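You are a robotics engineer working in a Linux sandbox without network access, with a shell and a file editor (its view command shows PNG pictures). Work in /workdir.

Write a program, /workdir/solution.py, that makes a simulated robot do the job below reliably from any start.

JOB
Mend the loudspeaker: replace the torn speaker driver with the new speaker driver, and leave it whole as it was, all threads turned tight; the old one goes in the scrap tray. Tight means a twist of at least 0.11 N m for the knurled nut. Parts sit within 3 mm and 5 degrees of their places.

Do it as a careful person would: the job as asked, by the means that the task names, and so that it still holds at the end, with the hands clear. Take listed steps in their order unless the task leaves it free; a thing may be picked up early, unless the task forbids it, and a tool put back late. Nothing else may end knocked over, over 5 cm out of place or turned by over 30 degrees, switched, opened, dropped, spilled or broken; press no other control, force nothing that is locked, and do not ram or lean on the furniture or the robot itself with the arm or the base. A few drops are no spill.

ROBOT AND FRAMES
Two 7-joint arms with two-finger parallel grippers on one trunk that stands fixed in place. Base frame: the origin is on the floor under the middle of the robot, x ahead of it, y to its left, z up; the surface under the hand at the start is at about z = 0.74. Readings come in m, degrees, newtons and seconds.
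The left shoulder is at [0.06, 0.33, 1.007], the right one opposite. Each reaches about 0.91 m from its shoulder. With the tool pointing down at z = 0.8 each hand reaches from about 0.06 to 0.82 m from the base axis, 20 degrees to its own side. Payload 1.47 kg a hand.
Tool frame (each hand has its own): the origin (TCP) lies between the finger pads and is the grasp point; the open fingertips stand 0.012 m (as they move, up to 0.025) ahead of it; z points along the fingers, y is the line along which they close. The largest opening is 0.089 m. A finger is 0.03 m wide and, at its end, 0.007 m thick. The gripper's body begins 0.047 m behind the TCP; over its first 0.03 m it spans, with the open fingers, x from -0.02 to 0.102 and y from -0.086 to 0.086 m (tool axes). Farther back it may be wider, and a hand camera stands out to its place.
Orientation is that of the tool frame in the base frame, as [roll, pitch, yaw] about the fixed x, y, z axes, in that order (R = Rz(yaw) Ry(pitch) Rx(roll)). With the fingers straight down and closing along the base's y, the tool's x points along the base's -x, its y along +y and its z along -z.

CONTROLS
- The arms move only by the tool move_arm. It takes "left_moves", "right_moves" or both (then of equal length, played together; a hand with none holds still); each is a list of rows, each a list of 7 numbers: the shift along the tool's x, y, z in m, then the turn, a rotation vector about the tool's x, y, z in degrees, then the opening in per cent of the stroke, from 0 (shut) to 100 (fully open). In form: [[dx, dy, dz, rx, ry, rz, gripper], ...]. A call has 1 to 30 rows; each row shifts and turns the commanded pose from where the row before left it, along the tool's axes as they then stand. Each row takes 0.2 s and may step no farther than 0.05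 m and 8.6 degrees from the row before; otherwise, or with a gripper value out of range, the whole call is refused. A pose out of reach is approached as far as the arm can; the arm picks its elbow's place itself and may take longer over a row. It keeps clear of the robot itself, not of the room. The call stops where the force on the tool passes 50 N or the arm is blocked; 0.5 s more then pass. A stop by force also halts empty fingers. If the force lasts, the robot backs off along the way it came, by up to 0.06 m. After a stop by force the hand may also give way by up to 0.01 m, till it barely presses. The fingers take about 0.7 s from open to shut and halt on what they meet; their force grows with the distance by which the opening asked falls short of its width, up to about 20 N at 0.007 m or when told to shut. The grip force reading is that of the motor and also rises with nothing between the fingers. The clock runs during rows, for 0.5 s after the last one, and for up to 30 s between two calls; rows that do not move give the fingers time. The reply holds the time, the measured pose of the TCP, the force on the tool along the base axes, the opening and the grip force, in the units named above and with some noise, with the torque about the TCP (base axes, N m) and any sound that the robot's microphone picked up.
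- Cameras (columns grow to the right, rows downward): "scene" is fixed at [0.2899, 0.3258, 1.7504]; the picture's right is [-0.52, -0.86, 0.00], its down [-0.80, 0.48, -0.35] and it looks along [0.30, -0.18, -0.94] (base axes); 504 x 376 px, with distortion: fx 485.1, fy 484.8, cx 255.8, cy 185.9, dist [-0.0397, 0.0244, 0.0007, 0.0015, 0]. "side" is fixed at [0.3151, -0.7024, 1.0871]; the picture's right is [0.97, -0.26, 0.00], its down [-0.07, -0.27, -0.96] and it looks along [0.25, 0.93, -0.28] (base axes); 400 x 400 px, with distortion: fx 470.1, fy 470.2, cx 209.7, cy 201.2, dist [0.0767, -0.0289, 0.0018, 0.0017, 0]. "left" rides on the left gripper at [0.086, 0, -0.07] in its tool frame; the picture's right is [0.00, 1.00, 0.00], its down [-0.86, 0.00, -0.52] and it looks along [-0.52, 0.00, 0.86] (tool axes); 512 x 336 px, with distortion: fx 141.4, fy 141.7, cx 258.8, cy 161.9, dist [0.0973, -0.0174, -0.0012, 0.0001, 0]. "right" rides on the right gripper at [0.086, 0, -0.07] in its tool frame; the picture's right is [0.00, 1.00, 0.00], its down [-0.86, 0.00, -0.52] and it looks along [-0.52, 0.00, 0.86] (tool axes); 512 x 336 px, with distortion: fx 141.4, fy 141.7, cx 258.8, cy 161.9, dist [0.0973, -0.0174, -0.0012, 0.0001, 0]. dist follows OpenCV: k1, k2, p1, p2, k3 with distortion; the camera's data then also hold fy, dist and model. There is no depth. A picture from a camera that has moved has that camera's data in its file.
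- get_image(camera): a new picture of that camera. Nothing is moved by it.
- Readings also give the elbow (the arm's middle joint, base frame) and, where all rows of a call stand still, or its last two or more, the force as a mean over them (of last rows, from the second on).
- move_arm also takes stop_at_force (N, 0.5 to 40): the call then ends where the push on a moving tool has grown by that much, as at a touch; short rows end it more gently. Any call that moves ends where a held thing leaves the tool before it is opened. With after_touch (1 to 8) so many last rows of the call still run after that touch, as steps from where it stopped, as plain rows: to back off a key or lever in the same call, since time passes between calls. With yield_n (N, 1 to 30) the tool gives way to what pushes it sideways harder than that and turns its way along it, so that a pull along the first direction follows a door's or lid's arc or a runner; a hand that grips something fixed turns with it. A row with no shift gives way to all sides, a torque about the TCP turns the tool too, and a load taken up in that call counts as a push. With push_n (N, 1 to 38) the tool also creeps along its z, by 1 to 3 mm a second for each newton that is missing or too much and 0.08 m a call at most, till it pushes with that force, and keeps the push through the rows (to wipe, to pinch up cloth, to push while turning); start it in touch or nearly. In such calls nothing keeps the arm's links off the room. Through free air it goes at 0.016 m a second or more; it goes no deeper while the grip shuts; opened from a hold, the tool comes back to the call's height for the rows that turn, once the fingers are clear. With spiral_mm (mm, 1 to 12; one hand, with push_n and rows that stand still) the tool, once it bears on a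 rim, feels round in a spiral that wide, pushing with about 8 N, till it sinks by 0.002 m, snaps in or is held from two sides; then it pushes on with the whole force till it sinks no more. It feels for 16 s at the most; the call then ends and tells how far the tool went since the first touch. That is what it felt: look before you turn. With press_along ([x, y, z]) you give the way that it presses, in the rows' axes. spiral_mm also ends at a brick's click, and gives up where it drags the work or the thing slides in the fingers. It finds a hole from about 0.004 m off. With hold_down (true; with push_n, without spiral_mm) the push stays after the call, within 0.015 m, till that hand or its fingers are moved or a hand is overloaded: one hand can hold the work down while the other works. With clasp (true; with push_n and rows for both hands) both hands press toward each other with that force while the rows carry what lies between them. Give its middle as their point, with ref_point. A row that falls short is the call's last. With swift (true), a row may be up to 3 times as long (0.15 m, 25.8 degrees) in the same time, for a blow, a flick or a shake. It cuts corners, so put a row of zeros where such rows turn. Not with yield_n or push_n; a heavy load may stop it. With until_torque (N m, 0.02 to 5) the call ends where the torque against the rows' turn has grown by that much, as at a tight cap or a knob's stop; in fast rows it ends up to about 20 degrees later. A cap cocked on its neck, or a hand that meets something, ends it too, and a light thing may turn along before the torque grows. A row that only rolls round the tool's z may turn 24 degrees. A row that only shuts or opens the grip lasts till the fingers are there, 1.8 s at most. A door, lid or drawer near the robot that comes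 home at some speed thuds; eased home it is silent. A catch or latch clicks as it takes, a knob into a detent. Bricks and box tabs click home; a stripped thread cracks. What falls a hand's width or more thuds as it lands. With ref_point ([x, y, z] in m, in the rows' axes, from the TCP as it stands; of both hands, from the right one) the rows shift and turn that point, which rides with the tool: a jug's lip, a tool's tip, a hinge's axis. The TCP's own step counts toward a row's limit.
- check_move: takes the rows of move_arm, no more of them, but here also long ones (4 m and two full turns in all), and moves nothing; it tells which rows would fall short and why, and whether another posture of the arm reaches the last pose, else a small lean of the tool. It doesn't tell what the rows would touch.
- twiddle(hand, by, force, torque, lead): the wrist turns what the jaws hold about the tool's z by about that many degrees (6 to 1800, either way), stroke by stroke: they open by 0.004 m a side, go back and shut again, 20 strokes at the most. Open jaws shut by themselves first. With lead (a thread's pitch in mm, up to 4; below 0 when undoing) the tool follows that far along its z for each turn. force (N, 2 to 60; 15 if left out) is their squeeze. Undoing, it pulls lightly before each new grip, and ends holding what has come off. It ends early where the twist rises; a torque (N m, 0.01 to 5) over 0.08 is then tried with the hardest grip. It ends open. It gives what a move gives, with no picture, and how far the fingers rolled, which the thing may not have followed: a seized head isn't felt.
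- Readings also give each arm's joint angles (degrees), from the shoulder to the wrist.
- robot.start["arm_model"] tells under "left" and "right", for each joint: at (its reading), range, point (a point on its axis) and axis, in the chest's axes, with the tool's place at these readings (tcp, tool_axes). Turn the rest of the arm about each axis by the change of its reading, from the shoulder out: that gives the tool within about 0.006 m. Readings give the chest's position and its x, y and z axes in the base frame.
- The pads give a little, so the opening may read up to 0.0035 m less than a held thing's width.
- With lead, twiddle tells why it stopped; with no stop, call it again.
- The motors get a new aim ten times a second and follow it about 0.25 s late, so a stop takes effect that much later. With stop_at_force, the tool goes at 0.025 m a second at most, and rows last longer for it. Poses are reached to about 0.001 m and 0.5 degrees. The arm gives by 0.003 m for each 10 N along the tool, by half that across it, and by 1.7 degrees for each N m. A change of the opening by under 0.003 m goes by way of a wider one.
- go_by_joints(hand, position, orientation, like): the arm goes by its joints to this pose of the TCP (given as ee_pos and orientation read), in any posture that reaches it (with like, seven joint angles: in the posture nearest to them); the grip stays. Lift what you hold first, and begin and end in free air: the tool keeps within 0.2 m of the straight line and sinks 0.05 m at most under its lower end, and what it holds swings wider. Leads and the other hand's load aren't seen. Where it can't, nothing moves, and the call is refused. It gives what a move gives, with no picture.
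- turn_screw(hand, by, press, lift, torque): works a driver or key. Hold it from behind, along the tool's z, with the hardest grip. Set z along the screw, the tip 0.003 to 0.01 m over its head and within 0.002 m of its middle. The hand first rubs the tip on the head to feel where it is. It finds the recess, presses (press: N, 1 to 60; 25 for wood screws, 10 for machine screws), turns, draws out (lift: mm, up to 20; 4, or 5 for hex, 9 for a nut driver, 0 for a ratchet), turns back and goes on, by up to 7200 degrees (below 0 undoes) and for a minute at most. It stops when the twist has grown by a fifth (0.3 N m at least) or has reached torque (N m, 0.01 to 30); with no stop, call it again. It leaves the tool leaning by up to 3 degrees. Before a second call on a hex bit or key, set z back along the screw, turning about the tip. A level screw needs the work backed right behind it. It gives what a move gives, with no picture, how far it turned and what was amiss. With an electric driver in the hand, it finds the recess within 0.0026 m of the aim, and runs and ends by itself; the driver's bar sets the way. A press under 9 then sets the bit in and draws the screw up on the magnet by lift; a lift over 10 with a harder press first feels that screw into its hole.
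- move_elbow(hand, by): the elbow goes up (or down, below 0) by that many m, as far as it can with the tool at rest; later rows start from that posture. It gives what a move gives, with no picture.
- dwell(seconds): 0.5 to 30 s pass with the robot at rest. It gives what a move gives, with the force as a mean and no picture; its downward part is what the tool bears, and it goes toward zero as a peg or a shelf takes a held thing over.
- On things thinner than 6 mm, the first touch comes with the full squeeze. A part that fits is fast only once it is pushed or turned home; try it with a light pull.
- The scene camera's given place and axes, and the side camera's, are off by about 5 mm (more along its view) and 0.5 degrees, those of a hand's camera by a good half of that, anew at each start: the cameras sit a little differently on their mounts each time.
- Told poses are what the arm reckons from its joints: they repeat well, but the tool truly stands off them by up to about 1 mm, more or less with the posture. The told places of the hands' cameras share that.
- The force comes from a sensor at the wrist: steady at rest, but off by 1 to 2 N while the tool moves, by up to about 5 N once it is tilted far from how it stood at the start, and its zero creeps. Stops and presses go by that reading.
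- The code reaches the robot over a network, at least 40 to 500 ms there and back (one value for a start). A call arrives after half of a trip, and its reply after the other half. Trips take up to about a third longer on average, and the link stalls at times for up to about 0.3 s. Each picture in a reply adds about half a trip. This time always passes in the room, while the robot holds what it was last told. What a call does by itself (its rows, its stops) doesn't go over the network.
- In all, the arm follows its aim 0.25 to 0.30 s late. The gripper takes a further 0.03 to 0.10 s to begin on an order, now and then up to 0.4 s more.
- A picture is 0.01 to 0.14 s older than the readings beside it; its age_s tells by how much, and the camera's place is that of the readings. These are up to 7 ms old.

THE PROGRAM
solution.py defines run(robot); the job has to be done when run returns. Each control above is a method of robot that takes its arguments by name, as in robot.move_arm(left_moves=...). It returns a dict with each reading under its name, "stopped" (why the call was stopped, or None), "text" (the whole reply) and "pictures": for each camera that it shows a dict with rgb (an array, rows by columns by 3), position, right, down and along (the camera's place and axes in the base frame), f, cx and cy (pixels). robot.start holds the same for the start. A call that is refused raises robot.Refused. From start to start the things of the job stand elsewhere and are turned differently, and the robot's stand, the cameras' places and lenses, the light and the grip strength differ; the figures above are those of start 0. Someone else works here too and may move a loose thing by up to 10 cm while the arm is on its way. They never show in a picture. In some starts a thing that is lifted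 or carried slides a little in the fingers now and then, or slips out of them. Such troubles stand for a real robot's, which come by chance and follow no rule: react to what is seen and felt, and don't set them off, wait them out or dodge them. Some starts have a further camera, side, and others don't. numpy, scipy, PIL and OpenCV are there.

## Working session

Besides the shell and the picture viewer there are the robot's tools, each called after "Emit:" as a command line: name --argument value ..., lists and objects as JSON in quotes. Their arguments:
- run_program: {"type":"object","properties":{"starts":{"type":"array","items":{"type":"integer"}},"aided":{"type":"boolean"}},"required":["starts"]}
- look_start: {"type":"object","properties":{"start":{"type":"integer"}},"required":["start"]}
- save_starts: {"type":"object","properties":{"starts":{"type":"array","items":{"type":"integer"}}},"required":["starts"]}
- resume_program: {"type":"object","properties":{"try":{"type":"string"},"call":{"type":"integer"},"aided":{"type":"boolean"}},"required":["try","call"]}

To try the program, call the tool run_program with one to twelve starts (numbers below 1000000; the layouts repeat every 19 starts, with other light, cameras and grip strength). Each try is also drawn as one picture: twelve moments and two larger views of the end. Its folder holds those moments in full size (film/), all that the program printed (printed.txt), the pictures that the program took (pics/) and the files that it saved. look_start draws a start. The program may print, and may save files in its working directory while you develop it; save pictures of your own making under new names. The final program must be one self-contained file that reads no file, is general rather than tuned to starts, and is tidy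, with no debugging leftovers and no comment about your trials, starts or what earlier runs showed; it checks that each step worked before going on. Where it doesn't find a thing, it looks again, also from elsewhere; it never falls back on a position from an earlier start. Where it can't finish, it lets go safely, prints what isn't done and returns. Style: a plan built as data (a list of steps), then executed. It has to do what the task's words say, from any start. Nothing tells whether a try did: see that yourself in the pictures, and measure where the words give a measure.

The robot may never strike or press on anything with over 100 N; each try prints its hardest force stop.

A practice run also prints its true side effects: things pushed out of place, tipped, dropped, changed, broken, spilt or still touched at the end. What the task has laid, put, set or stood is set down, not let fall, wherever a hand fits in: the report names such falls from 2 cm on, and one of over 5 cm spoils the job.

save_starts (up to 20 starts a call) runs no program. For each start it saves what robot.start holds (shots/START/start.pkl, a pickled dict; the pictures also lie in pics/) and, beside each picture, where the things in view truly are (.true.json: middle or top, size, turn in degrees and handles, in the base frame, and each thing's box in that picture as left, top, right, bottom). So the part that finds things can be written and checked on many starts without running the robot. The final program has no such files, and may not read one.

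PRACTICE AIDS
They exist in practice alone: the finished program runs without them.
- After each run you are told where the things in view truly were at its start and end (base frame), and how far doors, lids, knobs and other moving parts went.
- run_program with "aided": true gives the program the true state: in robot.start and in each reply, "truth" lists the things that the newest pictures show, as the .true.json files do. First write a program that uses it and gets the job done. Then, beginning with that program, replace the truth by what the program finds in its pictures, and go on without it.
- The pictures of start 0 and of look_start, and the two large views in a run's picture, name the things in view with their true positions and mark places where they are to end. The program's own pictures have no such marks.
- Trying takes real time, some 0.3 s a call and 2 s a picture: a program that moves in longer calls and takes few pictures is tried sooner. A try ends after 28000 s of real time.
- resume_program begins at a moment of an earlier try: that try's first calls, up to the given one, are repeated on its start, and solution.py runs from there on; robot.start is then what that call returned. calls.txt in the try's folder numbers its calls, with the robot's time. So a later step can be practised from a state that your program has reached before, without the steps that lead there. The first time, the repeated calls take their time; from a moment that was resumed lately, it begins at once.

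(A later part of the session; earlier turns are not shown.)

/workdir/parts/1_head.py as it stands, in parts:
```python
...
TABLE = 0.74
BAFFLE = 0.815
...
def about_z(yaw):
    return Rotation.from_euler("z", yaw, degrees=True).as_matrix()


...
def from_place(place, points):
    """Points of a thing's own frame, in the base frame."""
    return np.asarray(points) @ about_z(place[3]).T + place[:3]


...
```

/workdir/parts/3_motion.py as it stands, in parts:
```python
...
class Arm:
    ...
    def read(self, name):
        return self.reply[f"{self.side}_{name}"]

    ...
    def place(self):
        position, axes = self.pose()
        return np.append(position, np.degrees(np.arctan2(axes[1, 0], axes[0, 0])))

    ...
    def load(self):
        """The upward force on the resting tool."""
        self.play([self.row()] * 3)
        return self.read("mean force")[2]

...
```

Emit:
run_program --starts '[10,11,12,13,14,15,16,17,18]' --aided true

```text
start 10: the program ran to its end; ended at 29 s after 26 calls; force stops 0; side effects: none; picture: runs/015_start10/film.png
truly, at the start (base frame, m): loudspeaker cabinet middle [0.628, 0.125, 0.783], turned -82.0 degrees; new speaker driver middle [0.486, 0.212, 0.761], turned -86.0 degrees; speaker grille middle [0.623, 0.157, 0.828], turned -82.0 degrees; speaker scrap top [0.574, -0.201, 0.744], turned -113.0 degrees; spares tray middle [0.567, 0.416, 0.747], turned -118.0 degrees; scrap tray middle [0.574, -0.201, 0.754], turned -113.0 degrees
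truly, at the end (base frame, m): loudspeaker cabinet middle [0.628, 0.125, 0.783], turned -82.0 degrees; new speaker driver middle [0.486, 0.212, 0.761], turned -86.0 degrees; speaker grille middle [0.623, 0.157, 0.828], turned -82.0 degrees; speaker scrap top [0.574, -0.201, 0.744], turned -113.0 degrees; spares tray middle [0.567, 0.416, 0.747], turned -118.0 degrees; loudspeaker leaflet middle [0.837, 0.127, 0.873], turned -94.0 degrees; scrap tray middle [0.574, -0.201, 0.754], turned -113.0 degrees; pilot bulb middle [0.65, 0.61, 0.765], turned -90.0 degrees
29.2 [24.9, 4.9, -9.6, 132.2, 1.4, 43.2, -71.5]

start 11: the program ran to its end; ended at 29 s after 27 calls; force stops 0; side effects: none; picture: runs/015_start11/film.png
truly, at the start (base frame, m): loudspeaker cabinet middle [0.672, 0.047, 0.783], turned -55.0 degrees; new speaker driver middle [0.743, 0.273, 0.761], turned 172.0 degrees; speaker grille middle [0.654, 0.074, 0.828], turned -55.0 degrees; speaker scrap top [0.636, -0.239, 0.744], turned -58.0 degrees
truly, at the end (base frame, m): loudspeaker cabinet middle [0.672, 0.047, 0.783], turned -55.0 degrees; new speaker driver middle [0.743, 0.273, 0.761], turned 172.0 degrees; speaker grille middle [0.654, 0.074, 0.828], turned -55.0 degrees; speaker scrap top [0.636, -0.239, 0.744], turned -58.0 degrees; spares tray middle [0.653, 0.342, 0.747], turned -106.0 degrees; loudspeaker leaflet middle [0.965, 0.141, 0.873], turned -88.0 degrees; control knob middle [0.745, 0.56, 0.756], turned -40.0 degrees; pilot bulb middle [0.7, 0.56, 0.765], turned -90.0 degrees; screening can middle [0.85, 0.557, 0.778], turned -90.0 degrees; fuse cap middle [0.797, 0.57, 0.761], turned -90.0 degrees; control knob middle [0.747, 0.605, 0.756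], turned -125.0 degrees; fittings board middle [0.775, 0.605, 0.75], turned -90.0 degrees; cartridge fuse middle [0.7, 0.65, 0.764], turned -90.0 degrees
29.0 [4.9, 52.0, -0.3, 59.1, 0.3, 69.2, -3.4]

start 12: the program ran to its end; ended at 31 s after 26 calls; force stops 0; side effects: none; picture: runs/015_start12/film.png
truly, at the start (base frame, m): loudspeaker cabinet middle [0.57, 0.087, 0.783], turned -100.0 degrees; new speaker driver middle [0.483, 0.42, 0.761], turned -38.0 degrees; speaker grille middle [0.576, 0.118, 0.828], turned -100.0 degrees; speaker scrap top [0.585, -0.19, 0.744], turned -103.0 degrees; scrap tray middle [0.585, -0.19, 0.754], turned -103.0 degrees; spares tray middle [0.675, 0.431, 0.747], turned -92.0 degrees
truly, at the end (base frame, m): loudspeaker cabinet middle [0.57, 0.087, 0.783], turned -100.0 degrees; new speaker driver middle [0.483, 0.42, 0.761], turned -38.0 degrees; speaker grille middle [0.576, 0.118, 0.828], turned -100.0 degrees; speaker scrap top [0.585, -0.19, 0.744], turned -103.0 degrees; spares tray middle [0.675, 0.431, 0.747], turned -92.0 degrees; pilot bulb middle [0.65, 0.61, 0.765], turned -90.0 degrees; control knob middle [0.695, 0.61, 0.756], turned -40.0 degrees; control knob middle [0.697, 0.655, 0.756], turned -125.0 degrees; cartridge fuse middle [0.65, 0.7, 0.764], turned -90.0 degrees; fuse cap middle [0.747, 0.62, 0.761], turned -90.0 degrees; fittings board middle [0.725, 0.655, 0.75], turned -90.0 degrees; control knob middle [0.695, 0.7, 0.756], turned -70.0 degrees; screening can middle [0.8, 0.607, 0.778], turned -90.0 degrees; smoothing capacitor middle [0.747, 0.685, 0.778], turned -90.0 degrees; screening can middle [0.8, 0.655, 0.778], turned -90.0 degrees; screening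 can middle [0.8, 0.703, 0.778], turned -90.0 degrees
30.5 [-4.2, 3.0, -7.8, 134.4, 1.0, 42.6, -50.8]

start 13: the program ran to its end; ended at 37 s after 28 calls; force stops 0; side effects: none; picture: runs/015_start13/film.png
truly, at the start (base frame, m): loudspeaker cabinet middle [0.611, 0.114, 0.783], turned -110.0 degrees; new speaker driver middle [0.595, 0.455, 0.765], turned -21.0 degrees; speaker grille middle [0.622, 0.144, 0.828], turned -110.0 degrees; speaker scrap top [0.564, -0.222, 0.744], turned -104.0 degrees; scrap tray middle [0.564, -0.222, 0.754], turned -104.0 degrees; spares tray middle [0.628, 0.443, 0.747], turned -72.0 degrees
truly, at the end (base frame, m): loudspeaker cabinet middle [0.611, 0.114, 0.783], turned -110.0 degrees; new speaker driver middle [0.595, 0.455, 0.765], turned -21.0 degrees; speaker grille middle [0.622, 0.144, 0.828], turned -110.0 degrees; speaker scrap top [0.564, -0.222, 0.744], turned -104.0 degrees; spares tray middle [0.628, 0.443, 0.747], turned -72.0 degrees; pilot bulb middle [0.65, 0.61, 0.765], turned -90.0 degrees; control knob middle [0.695, 0.61, 0.756], turned -40.0 degrees; fuse cap middle [0.747, 0.62, 0.761], turned -90.0 degrees; control knob middle [0.697, 0.655, 0.756], turned -125.0 degrees; fittings board middle [0.725, 0.655, 0.75], turned -90.0 degrees; screening can middle [0.8, 0.607, 0.778], turned -90.0 degrees; cartridge fuse middle [0.65, 0.7, 0.764], turned -90.0 degrees; control knob middle [0.695, 0.7, 0.756], turned -70.0 degrees; smoothing capacitor middle [0.747, 0.685, 0.778], turned -90.0 degrees; screening can middle [0.8, 0.655, 0.778], turned -90.0 degrees; screening can middle [0.8, 0.703, 0.778], turned -90.0 degrees
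36.6 [-12.7, 22.8, -0.6, 107.0, 0.5, 50.5, -34.7]

start 14: the program ran to its end; ended at 36 s after 26 calls; force stops 0; side effects: none; picture: runs/015_start14/film.png
truly, at the start (base frame, m): loudspeaker cabinet middle [0.558, 0.125, 0.783], turned -101.0 degrees; new speaker driver middle [0.65, 0.482, 0.765], turned 166.0 degrees; speaker grille middle [0.564, 0.156, 0.828], turned -101.0 degrees; speaker scrap top [0.602, -0.194, 0.744], turned -62.0 degrees; scrap tray middle [0.602, -0.194, 0.754], turned -62.0 degrees
truly, at the end (base frame, m): loudspeaker cabinet middle [0.558, 0.125, 0.783], turned -101.0 degrees; new speaker driver middle [0.65, 0.482, 0.765], turned 166.0 degrees; speaker grille middle [0.564, 0.156, 0.828], turned -101.0 degrees; speaker scrap top [0.602, -0.194, 0.744], turned -62.0 degrees; spares tray middle [0.642, 0.427, 0.747], turned -109.0 degrees; pilot bulb middle [0.7, 0.61, 0.765], turned -90.0 degrees; control knob middle [0.745, 0.61, 0.756], turned -40.0 degrees; control knob middle [0.747, 0.655, 0.756], turned -125.0 degrees; fuse cap middle [0.797, 0.62, 0.761], turned -90.0 degrees; fittings board middle [0.775, 0.655, 0.75], turned -90.0 degrees; cartridge fuse middle [0.7, 0.7, 0.764], turned -90.0 degrees; screening can middle [0.85, 0.607, 0.778], turned -90.0 degrees; control knob middle [0.745, 0.7, 0.756], turned -70.0 degrees; smoothing capacitor middle [0.797, 0.685, 0.778], turned -90.0 degrees; screening can middle [0.85, 0.655, 0.778], turned -90.0 degrees; screening can middle [0.85, 0.703, 0.778], turned -90.0 degrees
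35.8 [-14.1, 33.6, -0.4, 90.0, 0.4, 56.5, -28.8]

start 15: the program ran to its end; ended at 40 s after 28 calls; force stops 0; side effects: none; picture: runs/015_start15/film.png
truly, at the start (base frame, m): loudspeaker cabinet middle [0.693, 0.145, 0.783], turned -53.0 degrees; new speaker driver middle [0.607, 0.427, 0.761], turned 35.0 degrees; speaker grille middle [0.674, 0.17, 0.828], turned -53.0 degrees; speaker scrap top [0.707, -0.165, 0.744], turned -97.0 degrees
truly, at the end (base frame, m): loudspeaker cabinet middle [0.693, 0.145, 0.783], turned -53.0 degrees; new speaker driver middle [0.607, 0.427, 0.761], turned 35.0 degrees; speaker grille middle [0.674, 0.17, 0.828], turned -53.0 degrees; speaker scrap top [0.707, -0.165, 0.744], turned -97.0 degrees; spares tray middle [0.684, 0.416, 0.747], turned -126.0 degrees; pilot bulb middle [0.75, 0.66, 0.765], turned -90.0 degrees; control knob middle [0.795, 0.66, 0.756], turned -40.0 degrees; control knob middle [0.797, 0.705, 0.756], turned -125.0 degrees; fuse cap middle [0.847, 0.67, 0.761], turned -90.0 degrees; fittings board middle [0.825, 0.705, 0.75], turned -90.0 degrees; loudspeaker leaflet middle [0.953, 0.274, 0.873], turned -88.0 degrees; screening can middle [0.9, 0.657, 0.778], turned -90.0 degrees; control knob middle [0.795, 0.75, 0.756], turned -70.0 degrees; smoothing capacitor middle [0.847, 0.735, 0.778], turned -90.0 degrees
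38.8 [-9.4, 23.8, -0.7, 105.5, 0.4, 50.8, 24.7]

start 16: the program ran to its end; ended at 28 s after 26 calls; force stops 0; side effects: none; picture: runs/015_start16/film.png
truly, at the start (base frame, m): loudspeaker cabinet middle [0.536, 0.046, 0.783], turned -53.0 degrees; new speaker driver middle [0.663, 0.312, 0.761], turned -151.0 degrees; speaker grille middle [0.516, 0.071, 0.828], turned -53.0 degrees; speaker scrap top [0.506, -0.25, 0.744], turned -102.0 degrees; scrap tray middle [0.506, -0.25, 0.754], turned -102.0 degrees; spares tray middle [0.517, 0.338, 0.747], turned -116.0 degrees
truly, at the end (base frame, m): loudspeaker cabinet middle [0.536, 0.046, 0.783], turned -53.0 degrees; new speaker driver middle [0.663, 0.312, 0.761], turned -151.0 degrees; speaker grille middle [0.516, 0.071, 0.828], turned -53.0 degrees; speaker scrap top [0.506, -0.25, 0.744], turned -102.0 degrees; spares tray middle [0.517, 0.338, 0.747], turned -116.0 degrees; loudspeaker leaflet middle [0.856, 0.159, 0.873], turned -90.0 degrees; control knob middle [0.645, 0.56, 0.756], turned -40.0 degrees; pilot bulb middle [0.6, 0.56, 0.765], turned -90.0 degrees; fittings board middle [0.675, 0.605, 0.75], turned -90.0 degrees
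27.9 [2.2, 32.5, -0.6, 91.7, 0.5, 56.0, 30.4]

start 17: the program ran to its end; ended at 36 s after 26 calls; force stops 0; side effects: none; picture: runs/015_start17/film.png
truly, at the start (base frame, m): loudspeaker cabinet middle [0.545, 0.145, 0.783], turned -57.0 degrees; new speaker driver middle [0.743, 0.299, 0.761], turned -68.0 degrees; speaker grille middle [0.527, 0.172, 0.828], turned -57.0 degrees; speaker scrap top [0.598, -0.122, 0.744], turned -89.0 degrees; scrap tray middle [0.598, -0.122, 0.754], turned -89.0 degrees; spares tray middle [0.665, 0.401, 0.747], turned -86.0 degrees
truly, at the end (base frame, m): loudspeaker cabinet middle [0.545, 0.145, 0.783], turned -57.0 degrees; new speaker driver middle [0.743, 0.299, 0.761], turned -68.0 degrees; speaker grille middle [0.527, 0.172, 0.828], turned -57.0 degrees; speaker scrap top [0.598, -0.122, 0.744], turned -89.0 degrees; spares tray middle [0.665, 0.401, 0.747], turned -86.0 degrees; loudspeaker leaflet middle [0.992, 0.144, 0.873], turned -85.0 degrees; control knob middle [0.745, 0.66, 0.756], turned -40.0 degrees; pilot bulb middle [0.7, 0.66, 0.765], turned -90.0 degrees; screening can middle [0.85, 0.657, 0.778], turned -90.0 degrees; fuse cap middle [0.797, 0.67, 0.761], turned -90.0 degrees; control knob middle [0.747, 0.705, 0.756], turned -125.0 degrees; fittings board middle [0.775, 0.705, 0.75], turned -90.0 degrees; screening can middle [0.85, 0.705, 0.778], turned -90.0 degrees; smoothing capacitor middle [0.797, 0.735, 0.778], turned -90.0 degrees
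35.1 [2.2, 51.3, 0.6, 60.2, -0.5, 68.8, -65.1]

start 18: the program ran to its end; ended at 29 s after 26 calls; force stops 0; side effects: none; picture: runs/015_start18/film.png
truly, at the start (base frame, m): loudspeaker cabinet middle [0.408, 0.021, 0.783], turned -121.0 degrees; new speaker driver middle [0.622, 0.231, 0.761], turned 87.0 degrees; speaker grille middle [0.424, 0.049, 0.828], turned -121.0 degrees; speaker scrap top [0.464, -0.284, 0.744], turned -59.0 degrees; scrap tray middle [0.464, -0.284, 0.754], turned -59.0 degrees; spares tray middle [0.509, 0.312, 0.747], turned -98.0 degrees; loudspeaker leaflet middle [0.791, 0.056, 0.873], turned -97.0 degrees
truly, at the end (base frame, m): loudspeaker cabinet middle [0.408, 0.021, 0.783], turned -121.0 degrees; new speaker driver middle [0.622, 0.231, 0.761], turned 87.0 degrees; speaker grille middle [0.424, 0.049, 0.828], turned -121.0 degrees; speaker scrap top [0.464, -0.284, 0.744], turned -59.0 degrees; spares tray middle [0.509, 0.312, 0.747], turned -98.0 degrees; loudspeaker leaflet middle [0.791, 0.056, 0.873], turned -97.0 degrees; screening can middle [0.7, 0.507, 0.778], turned -90.0 degrees; control knob middle [0.595, 0.51, 0.756], turned -40.0 degrees; pilot bulb middle [0.55, 0.51, 0.765], turned -90.0 degrees; fuse cap middle [0.647, 0.52, 0.761], turned -90.0 degrees; control knob middle [0.597, 0.555, 0.756], turned -125.0 degrees; screening can middle [0.7, 0.555, 0.778], turned -90.0 degrees; fittings board middle [0.625, 0.555, 0.75], turned -90.0 degrees
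29.0 [8.9, 26.2, 1.2, 101.9, -0.8, 51.9, -82.5]
```

```bash
cd /workdir && cat > vm.py <<'E'
import sys,pickle,glob,numpy as np
from PIL import Image
def vm(files,out,cols,scale=1):
    ims=[Image.fromarray(pickle.load(open(f,'rb'))['pic']['rgb']) if isinstance(f,str) else Image.fromarray(f) for f in files]
    w=max(i.width for i in ims);h=max(i.height for i in ims)
    M=Image.new('RGB',(w*cols,h*((len(ims)+cols-1)//cols)))
    for k,i in enumerate(ims): M.paste(i,((k%cols)*w,(k//cols)*h))
    if scale!=1: M=M.resize((int(M.width*scale),int(M.height*scale)),Image.LANCZOS)
    M.save(out)
if __name__=='__main__': vm(sys.argv[4:],sys.argv[1],int(sys.argv[2]),float(sys.argv[3]))
E
python3 vm.py my/a1.png 4 0.9 runs/014_start3/v*.pkl runs/015_start17/v00[235]*.pkl runs/015_start17/v01*.pkl
```

```text
(no output)
```

View /workdir/my/a1.png

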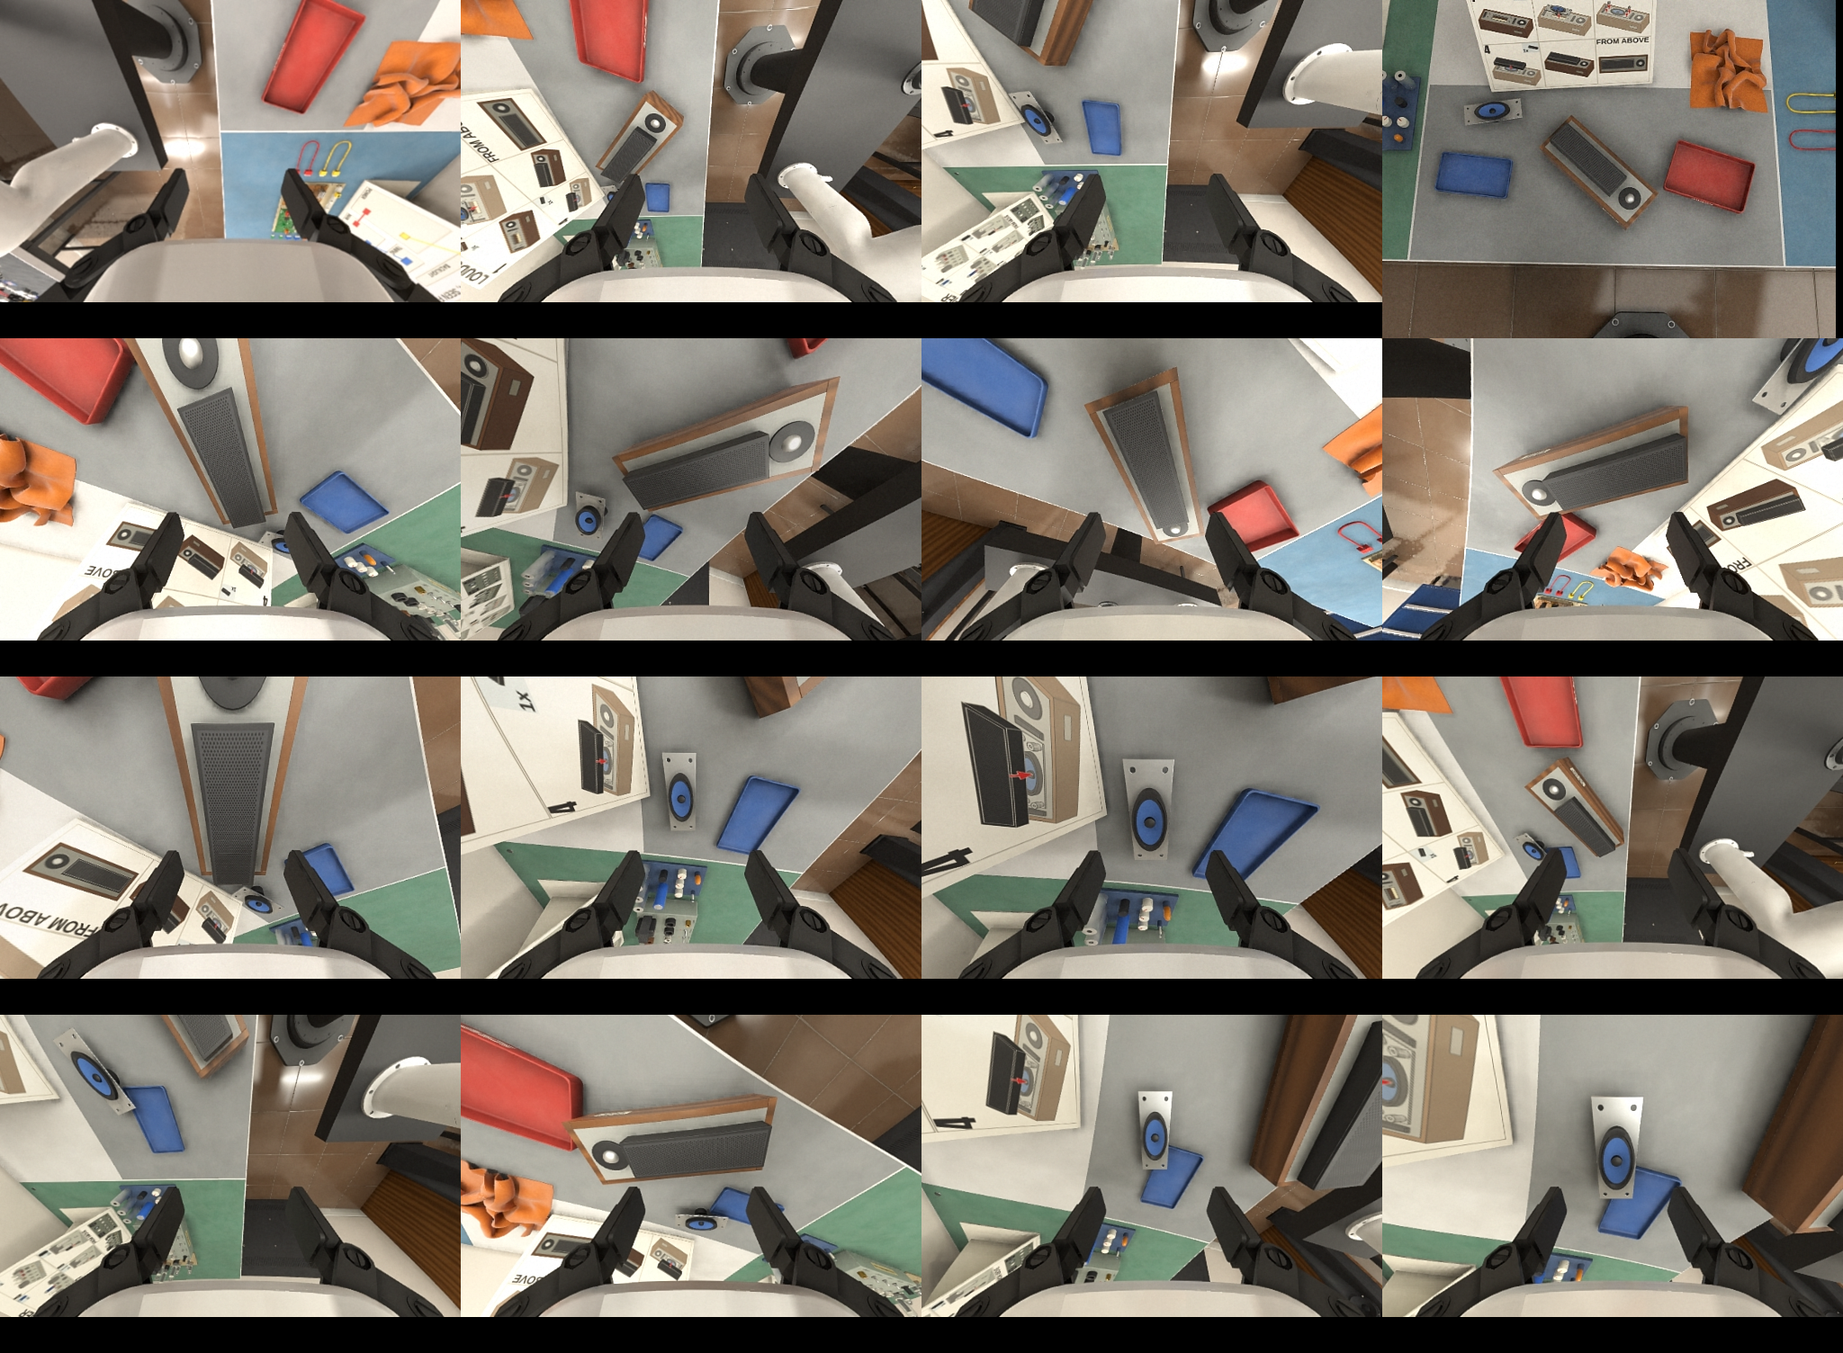

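```bash
cd /workdir/parts && cat > 2_vision.py <<'E'
# ------------------------------------------------------------------------------------ pictures

def ramp(values, low, high):
    return np.clip((values - low) / (high - low), 0.0, 1.0)


class View:
    """One picture with its camera. `mount` is the camera's own small shift and turn."""

    def __init__(self, picture, mount=None, tool=None, width=0.0):
        self.position = np.array(picture["position"], float)
        left, _, right = np.linalg.svd([picture["right"], picture["down"], picture["along"]])
        self.axes = left @ right
        self.focal = np.array([picture["f"], picture.get("fy", picture["f"])])
        self.centre = np.array([picture["cx"], picture["cy"]])
        self.lens = np.array(picture.get("dist", np.zeros(5)), float)
        self.mount = np.zeros(6) if mount is None else mount
        rgb = np.asarray(picture["rgb"], np.float32) + 4.0
        self.widest = min(4.5, 1.3 * np.sum((np.array(rgb.shape[1::-1]) / 2 / self.focal) ** 2))
        self.clear = np.ones(rgb.shape[:2], np.float32)
        if tool is not None:
            self.hide_gripper(tool, width)
        self.maps = self.tints(rgb / self.mat_colour(rgb))

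    def project(self, points, mount=None):
        mount = self.mount if mount is None else mount
        local = (np.asarray(points) - self.position) @ self.axes.T
        local = local + np.cross(mount[3:], local) + mount[:3]
        x, y = np.moveaxis(local[..., :2] / np.maximum(local[..., 2:], 1e-4), -1, 0)
        k1, k2, p1, p2, k3 = self.lens
        r2 = np.minimum(x * x + y * y, self.widest)
        gain = 1 + k1 * r2 + k2 * r2 ** 2 + k3 * r2 ** 3 + 2 * np.clip(p1 * y + p2 * x, -0.1, 0.1)
        return np.stack([x * gain + p2 * r2, y * gain + p1 * r2], -1) * self.focal + self.centre

    def hide_gripper(self, tool, width):
        position, axes = tool
        half = width / 2 - 0.001
        tip = 0.026 - 110 * max(0.0, width - 0.03) ** 3.2
        shapes = [[(x, y, -0.044) for x in (0.030, -0.05) for y in np.linspace(-0.09, 0.09, 9)]]
        for side in (-1, 1):
            pad = [(half, tip), (half + 0.011, tip), (half, tip - 0.06), (half + 0.024, tip - 0.05)]
            link = [(half, tip - 0.06), (half + 0.024, tip - 0.05), (0.09, -0.06), (0.04, -0.06)]
            shapes += [[(x, side * y, z) for x in (-0.018, 0.018) for y, z in part] for part in (pad, link)]
        for shape in shapes:
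            pixels = np.clip(self.project(np.array(shape) @ axes.T + position), -2000, 2000)
            cv2.fillConvexPoly(self.clear, cv2.convexHull(pixels.astype(np.int32)), 0.0)
        self.clear = cv2.erode(self.clear, np.ones((7, 7), np.uint8))

    def mat_colour(self, rgb):
        """The colour of the grey work mat: the commonest pale grey at table height."""
        x, y = np.mgrid[0.25:0.85:0.005, -0.3:0.6:0.005]
        pixels = self.project(np.stack([x, y, np.full_like(x, TABLE)], -1))
        colours = self.sample(rgb, pixels)[self.sample(self.clear, pixels) > 0.99]
        if len(colours) < 200:
            colours = rgb[self.clear > 0.99]
        shares = colours / colours.mean(axis=1, keepdims=True)
        grey, near = np.ones(3), np.ones(len(colours), bool)
        for tolerance in (0.16, 0.09, 0.05):
            closer = np.abs(shares - grey).max(axis=1) < tolerance
            near = closer if closer.sum() > 20 else near
            grey = np.median(shares[near], axis=0)
        return (grey * np.median(colours[near].mean(axis=1))).astype(np.float32)

    @staticmethod
    def tints(rgb):
        """Maps of the picture: two plain channels for edges, and how well each tint fits (0 to 1)."""
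        red, green, blue = np.moveaxis(cv2.GaussianBlur(rgb, (0, 0), 0.7), -1, 0)
        light = (red + green + blue) / 3
        warm, ruddy = (red - blue) / (red + blue), (red - green) / (red + green)
        neutral = 1 - ramp(np.maximum(np.abs(warm), np.abs(ruddy)), 0.05, 0.13)
        yellowish = ramp((green - blue) / np.maximum(red - blue, 0.02), 0.10, 0.22)
        return {"light": rgb.mean(axis=2), "warm": rgb[..., 0] - rgb[..., 2],
                "neutral": neutral,
                "wood": ramp(warm, 0.07, 0.18) * yellowish,
                "red": ramp(ruddy, 0.14, 0.26) * (1 - yellowish),
                "blue": ramp(-warm, 0.15, 0.32),
                "dark": 1 - ramp(light, 0.55, 0.9),
                "pale": neutral * ramp(light, 0.55, 0.85)}

    @staticmethod
    def sample(image, pixels):
        pixels = np.clip(pixels, -9999, 9999).astype(np.float32)
        return cv2.remap(image, pixels[..., 0], pixels[..., 1], cv2.INTER_LINEAR)

    def from_above(self, name, points, unseen):
        """A map's values at a grid of points, with `unseen` where the picture does not show them."""
        pixels = self.project(points)
        return np.where(self.sample(self.clear, pixels) > 0.99, self.sample(self.maps[name], pixels), unseen)


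# ------------------------------------------------------------------------------ what things look like

# A patch is a set of points of a thing that show a tint; an edge is a stretch of its outline, which
# runs from `bottom` to `top`, and across which a channel rises outward (1), falls (-1) or either (0).
Patch = namedtuple("Patch", "tint height points")
Edge = namedtuple("Edge", "points normals bottom top channel rise")
Thing = namedtuple("Thing", "name size patches edges")
Fit = namedtuple("Fit", "place tilt share count")


def box(x_low, x_high, half_width, spacing=0.003):
    """Points round a rectangle, with their outward normals."""
    def along(low, high):
        return np.linspace(low + 0.003, high - 0.003, max(2, int((high - low) / spacing)))
    rows = [(x, side * half_width, 0, side) for side in (-1, 1) for x in along(x_low, x_high)]
    rows += [(x, y, side, 0) for x, side in ((x_low, -1), (x_high, 1)) for y in along(-half_width, half_width)]
    return np.array(rows)[:, :2], np.array(rows)[:, 2:]


def oval(middle, half_length, half_width, count=48):
    """Points round an ellipse, with their outward normals."""
    angles = np.linspace(0, 2 * np.pi, count, endpoint=False)
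    ring = np.stack([np.cos(angles), np.sin(angles)], -1)
    normals = ring / (half_length, half_width)
    return ring * (half_length, half_width) + middle, normals / np.linalg.norm(normals, axis=1)[:, None]


def line(x_low, x_high, y=0.0):
    return np.array([(x, y) for x in np.linspace(x_low, x_high, 9)])


# The cabinet's frame has its origin on the baffle, in the middle of the driver's seat; x points to the
# tweeter. A driver's origin is under the middle of its plate, the grille's under the middle of its rim.
STUDS = np.array([(0.062, 0.017), (-0.062, -0.017), (0.062, -0.017), (-0.062, 0.017)])
STUD_HEIGHT, PLATE, MAGNET, GRILLE_HEIGHT, NUT_HEIGHT = 0.012, 0.003, 0.030, 0.026, 0.017

CABINET = Thing(
    "cabinet", (0.28, 0.11),
    [Patch("wood", 0.0, box(-0.103, 0.168, 0.0505, 0.02)[0]),
     Patch("neutral", 0.0, box(0.02, 0.155, 0.036, 0.02)[0]),
     Patch("pale", 0.0, np.array([(x, y) for x in (0.112, 0.134, 0.156) for y in (-0.037, 0.037)])),
     Patch("dark", 0.003, oval((0.134, 0), 0.019, 0.019, 10)[0])],
    [Edge(*box(-0.099, 0.163, 0.046), 0.0, 0.0, "warm", 1),
     Edge(*oval((0.134, 0), 0.027, 0.027), 0.0, 0.002, "light", 1)])
GRILLE = Thing(
    "grille", (0.19, 0.059),
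    [Patch("dark", GRILLE_HEIGHT, np.vstack([line(-0.088, 0.088, y) for y in (-0.022, 0, 0.022)])),
     Patch("neutral", GRILLE_HEIGHT, line(-0.088, 0.088)),
     Patch("pale", 0.0, box(-0.12, 0.12, 0.042, 0.02)[0])],
    [Edge(*box(-0.095, 0.095, 0.0295), 0.0, GRILLE_HEIGHT, "light", 1)])
CLOSED_CABINET = CABINET._replace(edges=CABINET.edges + GRILLE.edges)
NEW_DRIVER = Thing(
    "new driver", (0.144, 0.052),
    [Patch("blue", 0.011, np.vstack([oval((0, 0), 0.025, 0.011, 12)[0], line(0.012, 0.028), line(-0.028, -0.012)])),
     Patch("dark", 0.012, oval((0, 0), 0.040, 0.021, 20)[0]),
     Patch("neutral", PLATE, np.vstack([line(0.052, 0.066, y) * (x, 1) for x in (-1, 1) for y in (-0.01, 0.01)]))],
    [Edge(*oval((0, 0), 0.033, 0.017), 0.011, 0.011, "warm", 1),
     Edge(*oval((0, 0), 0.044, 0.022), PLATE, 0.012, "light", 1),
     Edge(*box(-0.072, 0.072, 0.026), 0.0, PLATE, "light", 0)])
SCRAP_TRAY = Thing(
    "scrap tray", (0.2, 0.13),
    [Patch("red", 0.028, box(-0.092, 0.092, 0.057, 0.02)[0]),
     Patch("red", 0.004, line(-0.06, 0.06)),
     Patch("neutral", 0.02, box(-0.115, 0.115, 0.08, 0.02)[0])],
    [Edge(*box(-0.1, 0.1, 0.065), 0.0, 0.028, "warm", -1)])


# ---------------------------------------------------------------------------------- finding things

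def grid(middle, half_x, half_y, step):
    x, y = np.meshgrid(np.arange(-half_x, half_x, step), np.arange(-half_y, half_y, step), indexing="ij")
    return np.stack([x + middle[0], y + middle[1], np.zeros_like(x)], -1)


def search(view, thing, height, middle=(0.58, 0.12), half=(0.36, 0.56), step=0.004):
    """The place in a window at which a thing's tints fit best, and how well (0 to 1)."""
    margin = int(0.19 / step)
    points = grid(middle, half[0] + margin * step, half[1] + margin * step, step)
    rows, columns = points.shape[0] - 2 * margin, points.shape[1] - 2 * margin
    layers = [view.from_above(patch.tint, points + (0, 0, height + patch.height), np.float32(0.3))
              for patch in thing.patches]
    best = (0.0, np.array([*middle[:2], height, 0.0]))
    for yaw in range(-180, 180, 4):
        score = np.ones((rows, columns), np.float32)
        for patch, layer in zip(thing.patches, layers):
            cells = margin + np.round(patch.points @ about_z(yaw)[:2, :2].T / step).astype(int)
            score *= sum(layer[i:i + rows, j:j + columns] for i, j in cells) / len(cells)
        i, j = np.unravel_index(score.argmax(), score.shape)
        if score[i, j] > best[0]:
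            best = (float(score[i, j]), np.array([*points[i + margin, j + margin, :2], height, yaw]))
    return best[1], best[0]


def trace(view, edge, origin, axes, span):
    """Look for an edge within `span` pixels of where a pose puts it.

    Returns the edge's points in view (in the thing's frame), the directions across it in the picture,
    the pixels where it was found, and a weight for each that is zero where it was not.
    """
    camera = (view.position - origin) @ axes
    facing = np.sum((camera[:2] - edge.points) * edge.normals, axis=1) > 0
    local = np.column_stack([edge.points, np.where(facing, edge.bottom, edge.top)])
    sideways = 0.0005 * np.column_stack([edge.normals[:, 1], -edge.normals[:, 0], np.zeros(len(local))])
    pixels = view.project(local @ axes.T + origin)
    along = view.project((local + sideways) @ axes.T + origin) - pixels
    along /= np.linalg.norm(along, axis=1)[:, None] + 1e-9
    across = along[:, ::-1] * (1, -1)
    offsets = np.arange(-span - 1, span + 1.01, 0.5)
    strip = pixels[:, None] + offsets[None, :, None] * across[:, None]
    shown = view.sample(view.clear, strip).min(axis=1) > 0.99
    profile = sum(view.sample(view.maps[edge.channel], strip + k * along[:, None]) for k in (-1, 0, 1)) / 3
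    slope = profile[:, 4:] - profile[:, :-4] + profile[:, 3:-1] - profile[:, 1:-3]
    slope = slope * edge.rise if edge.rise else np.abs(slope)
    offsets = offsets[2:-2]
    peak = np.argmax(slope * (1 - 0.4 * (offsets / span) ** 2), axis=1)
    index = np.arange(len(peak))
    for _ in range(2):
        peak = np.clip(peak, 1, len(offsets) - 2)
        peak = peak + np.argmax([slope[index, peak + k] for k in (-1, 0, 1)], axis=0) - 1
    inner = np.clip(peak, 1, len(offsets) - 2)
    before, top, after = (slope[index, inner + k] for k in (-1, 0, 1))
    found = offsets[inner] + 0.25 * np.clip((after - before) / np.maximum(2 * top - before - after, 1e-6), -1, 1)
    weight = ramp(top, 0.05, 0.25) * (peak == inner)
    return local[shown], across[shown], (pixels + found[:, None] * across)[shown], weight[shown]


FLAT = (0.02, 0.02, 1e-5, 1e-5, 1e-5, 0.2)
MOUNT_PLAY = np.array([0.004] * 3 + [0.008] * 3)


def refine(views, thing, place, play=FLAT, spans=(6, 4, 2.5, 2), calibrate=False):
    """Fit a thing's edges to the pictures, starting from a place.

    `play` is how far it may shift along and turn (radians) about its own axes. With `calibrate`, the
    mount of the camera that took the pictures is fitted too, and corrected.
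    """
    scale = np.concatenate([play, MOUNT_PLAY]) if calibrate else np.array(play)
    values = np.concatenate([np.zeros(6), views[0].mount / MOUNT_PLAY])[:len(scale)]

    def pose(values):
        change = values[:6] * scale[:6]
        return from_place(place, change[:3]), about_z(place[3]) @ Rotation.from_rotvec(change[3:]).as_matrix()

    def misses(values):
        origin, axes = pose(values)
        mount = values[6:] * MOUNT_PLAY if calibrate else None
        return np.concatenate([np.sum((view.project(local @ axes.T + origin, mount) - found) * across, axis=1)
                               for view, (local, across, found, _) in zip(views, traces)])

    for span in spans:
        traces = [[np.concatenate(column) for column in
                   zip(*(trace(view, edge, *pose(values), span) for edge in thing.edges))] for view in views]
        weights = np.concatenate([weight for *_, weight in traces])
        if np.count_nonzero(weights) < 12:
            return Fit(place, 0.0, 0.0, 0)
        values = least_squares(lambda v: np.concatenate([weights * misses(v), 0.1 * v]), values,
                               loss="cauchy", f_scale=0.15 * span, max_nfev=15).x
        if calibrate:
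            views[0].mount[:] = values[6:] * MOUNT_PLAY
    origin, axes = pose(values)
    good = (weights > 0) & (np.abs(misses(values)) < 0.8)
    return Fit(np.append(origin, np.degrees(np.arctan2(axes[1, 0], axes[0, 0]))),
               np.degrees(np.arccos(min(1.0, axes[2, 2]))), good.mean(), int(good.sum()))


E
cd /workdir && cat > vt.py <<'E'
import pickle,glob,numpy as np,sys,time,cv2,os
exec(''.join(open(f).read() for f in sorted(glob.glob('/workdir/parts/[1-2]_*.py'))))
np.set_printoptions(precision=2,suppress=True,linewidth=200)
from vm import vm
def rd(s): return f'runs/{"014" if s<10 else "015"}_start{s}'
def ld(f,mount=None):
    d=pickle.load(open(f,'rb')); v=View(d['pic'],mount,d['pose'],d['width'] or 0); v.truth=d['truth']; v.raw=d['pic']['rgb']; v.tool=d['pose']; v.d=d; return v
def vs(s,ks,mount=None): return [ld(glob.glob(f'{rd(s) if isinstance(s,int) else s}/v{k:03d}*.pkl')[0],mount) for k in ks]
def err(p,t,sym=360,dz=None):
    return np.array([1000*(p[0]-t['centre'][0]),1000*(p[1]-t['centre'][1]),(p[3]-t['yaw']+sym/2)%sym-sym/2])
def draw(v,thing,place,span=2,k=2):
    im=cv2.resize(v.raw,None,fx=k,fy=k,interpolation=cv2.INTER_CUBIC); m=cv2.resize(v.clear,None,fx=k,fy=k)<0.5; im[m]=im[m]//2+np.array([0,60,0],np.uint8)
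    for e in thing.edges:
        l,a,f,w=trace(v,e,place[:3],about_z(place[3]),span); p=v.project(from_place(place,l))
        for q,g,ww,n in zip(p,f,w,a):
            ok=ww>0 and abs((q-g)@n)<0.8
            x,y=((q+.5)*k).astype(int); im[y:y+1,x:x+1]=(0,255,0) if ok else (255,0,0)
    return im
E
cat > t1.py <<'E'
from vt import *
for s in range(19):
    V=vs(s,[1,2,3,4]); T=vs(s,[11])[0].truth; o=[]; t0=time.time()
    for th,z,name,sym in[(CABINET,BAFFLE,'speaker grille',360),(NEW_DRIVER,0.772,'new speaker driver',180),(SCRAP_TRAY,TABLE,'scrap tray',180)]:
        r=[search(v,th,z) for v in V]
        o.append(' '.join(f"{sc:.2f}{'+' if (np.abs(err(p,T[name][0],sym))<[20,20,12]).all() else '-'}" for p,sc in r))
    print(s,' | '.join(o),round(time.time()-t0,1))
E
python3 t1.py
```

```text
0 0.14- 0.81+ 0.25- 0.99+ | 0.11- 0.78+ 0.94+ 0.97+ | 0.98+ 0.28- 0.05- 1.00+ 4.0
1 0.13- 0.56+ 0.28- 0.92+ | 0.11- 0.78+ 0.94+ 0.85+ | 0.92+ 0.25- 0.05- 0.92+ 3.6
2 0.17+ 0.86+ 0.27- 0.90+ | 0.13- 0.76- 0.98+ 0.95+ | 1.00+ 0.09- 0.05- 1.00+ 3.8
3 0.15- 0.81+ 0.24- 0.98+ | 0.11- 0.47- 0.98+ 0.99+ | 0.83+ 0.41+ 0.05- 0.97+ 3.7
4 0.15- 0.80+ 0.34- 0.90+ | 0.11- 0.73+ 0.94+ 0.96+ | 0.91+ 0.32+ 0.05- 1.00+ 3.1
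5 0.12- 0.78+ 0.23- 0.89+ | 0.12- 0.77+ 0.96+ 0.98+ | 0.75+ 0.60+ 0.05- 1.00+ 2.4
6 0.14- 0.75+ 0.24- 0.92+ | 0.12- 0.60- 0.98+ 0.99+ | 0.94+ 0.28- 0.05- 1.00+ 2.6
7 0.15- 0.68+ 0.29- 0.90+ | 0.12- 0.25- 0.95+ 0.97+ | 0.41+ 0.64+ 0.05- 1.00+ 2.6
8 0.14- 0.57+ 0.35- 0.97+ | 0.11- 0.69+ 0.92+ 0.94+ | 0.50+ 0.64+ 0.05- 0.97+ 2.8
9 0.13- 0.80+ 0.24- 0.88+ | 0.12- 0.80- 0.98+ 0.99+ | 1.00+ 0.05- 0.05- 1.00+ 2.9
10 0.13- 0.72+ 0.26- 0.91+ | 0.12- 0.94+ 0.67- 0.78+ | 1.00+ 0.12- 0.05- 1.00+ 2.9
11 0.31- 0.72+ 0.26- 0.98+ | 0.11- 0.55- 0.93+ 0.97+ | 1.00+ 0.06- 0.05- 1.00+ 2.9
12 0.17- 0.82+ 0.31- 0.91+ | 0.12- 0.78+ 0.97+ 0.98+ | 1.00+ 0.16- 0.05- 1.00+ 3.1
13 0.14- 0.85+ 0.28- 0.89+ | 0.12- 0.82- 0.97+ 0.99+ | 0.89+ 0.09- 0.05- 0.93+ 2.7
14 0.18- 0.76+ 0.29- 0.79+ | 0.12- 0.61- 0.93+ 0.94+ | 1.00+ 0.13- 0.05- 1.00+ 2.1
15 0.16- 0.65+ 0.22- 0.86+ | 0.14- 0.47- 0.93+ 0.95+ | 0.99+ 0.29- 0.05- 1.00+ 2.0
16 0.20- 0.92+ 0.27- 0.91+ | 0.14- 0.75- 0.95+ 0.96+ | 1.00+ 0.06- 0.05- 1.00+ 2.1
17 0.15- 0.84+ 0.26- 0.90+ | 0.11- 0.28- 0.99+ 0.98+ | 0.86+ 0.35+ 0.05- 1.00+ 2.2
18 0.44- 0.69- 0.23- 0.89+ | 0.15- 0.81- 0.56- 0.98+ | 1.00+ 0.06- 0.05- 1.00+ 2.0
```

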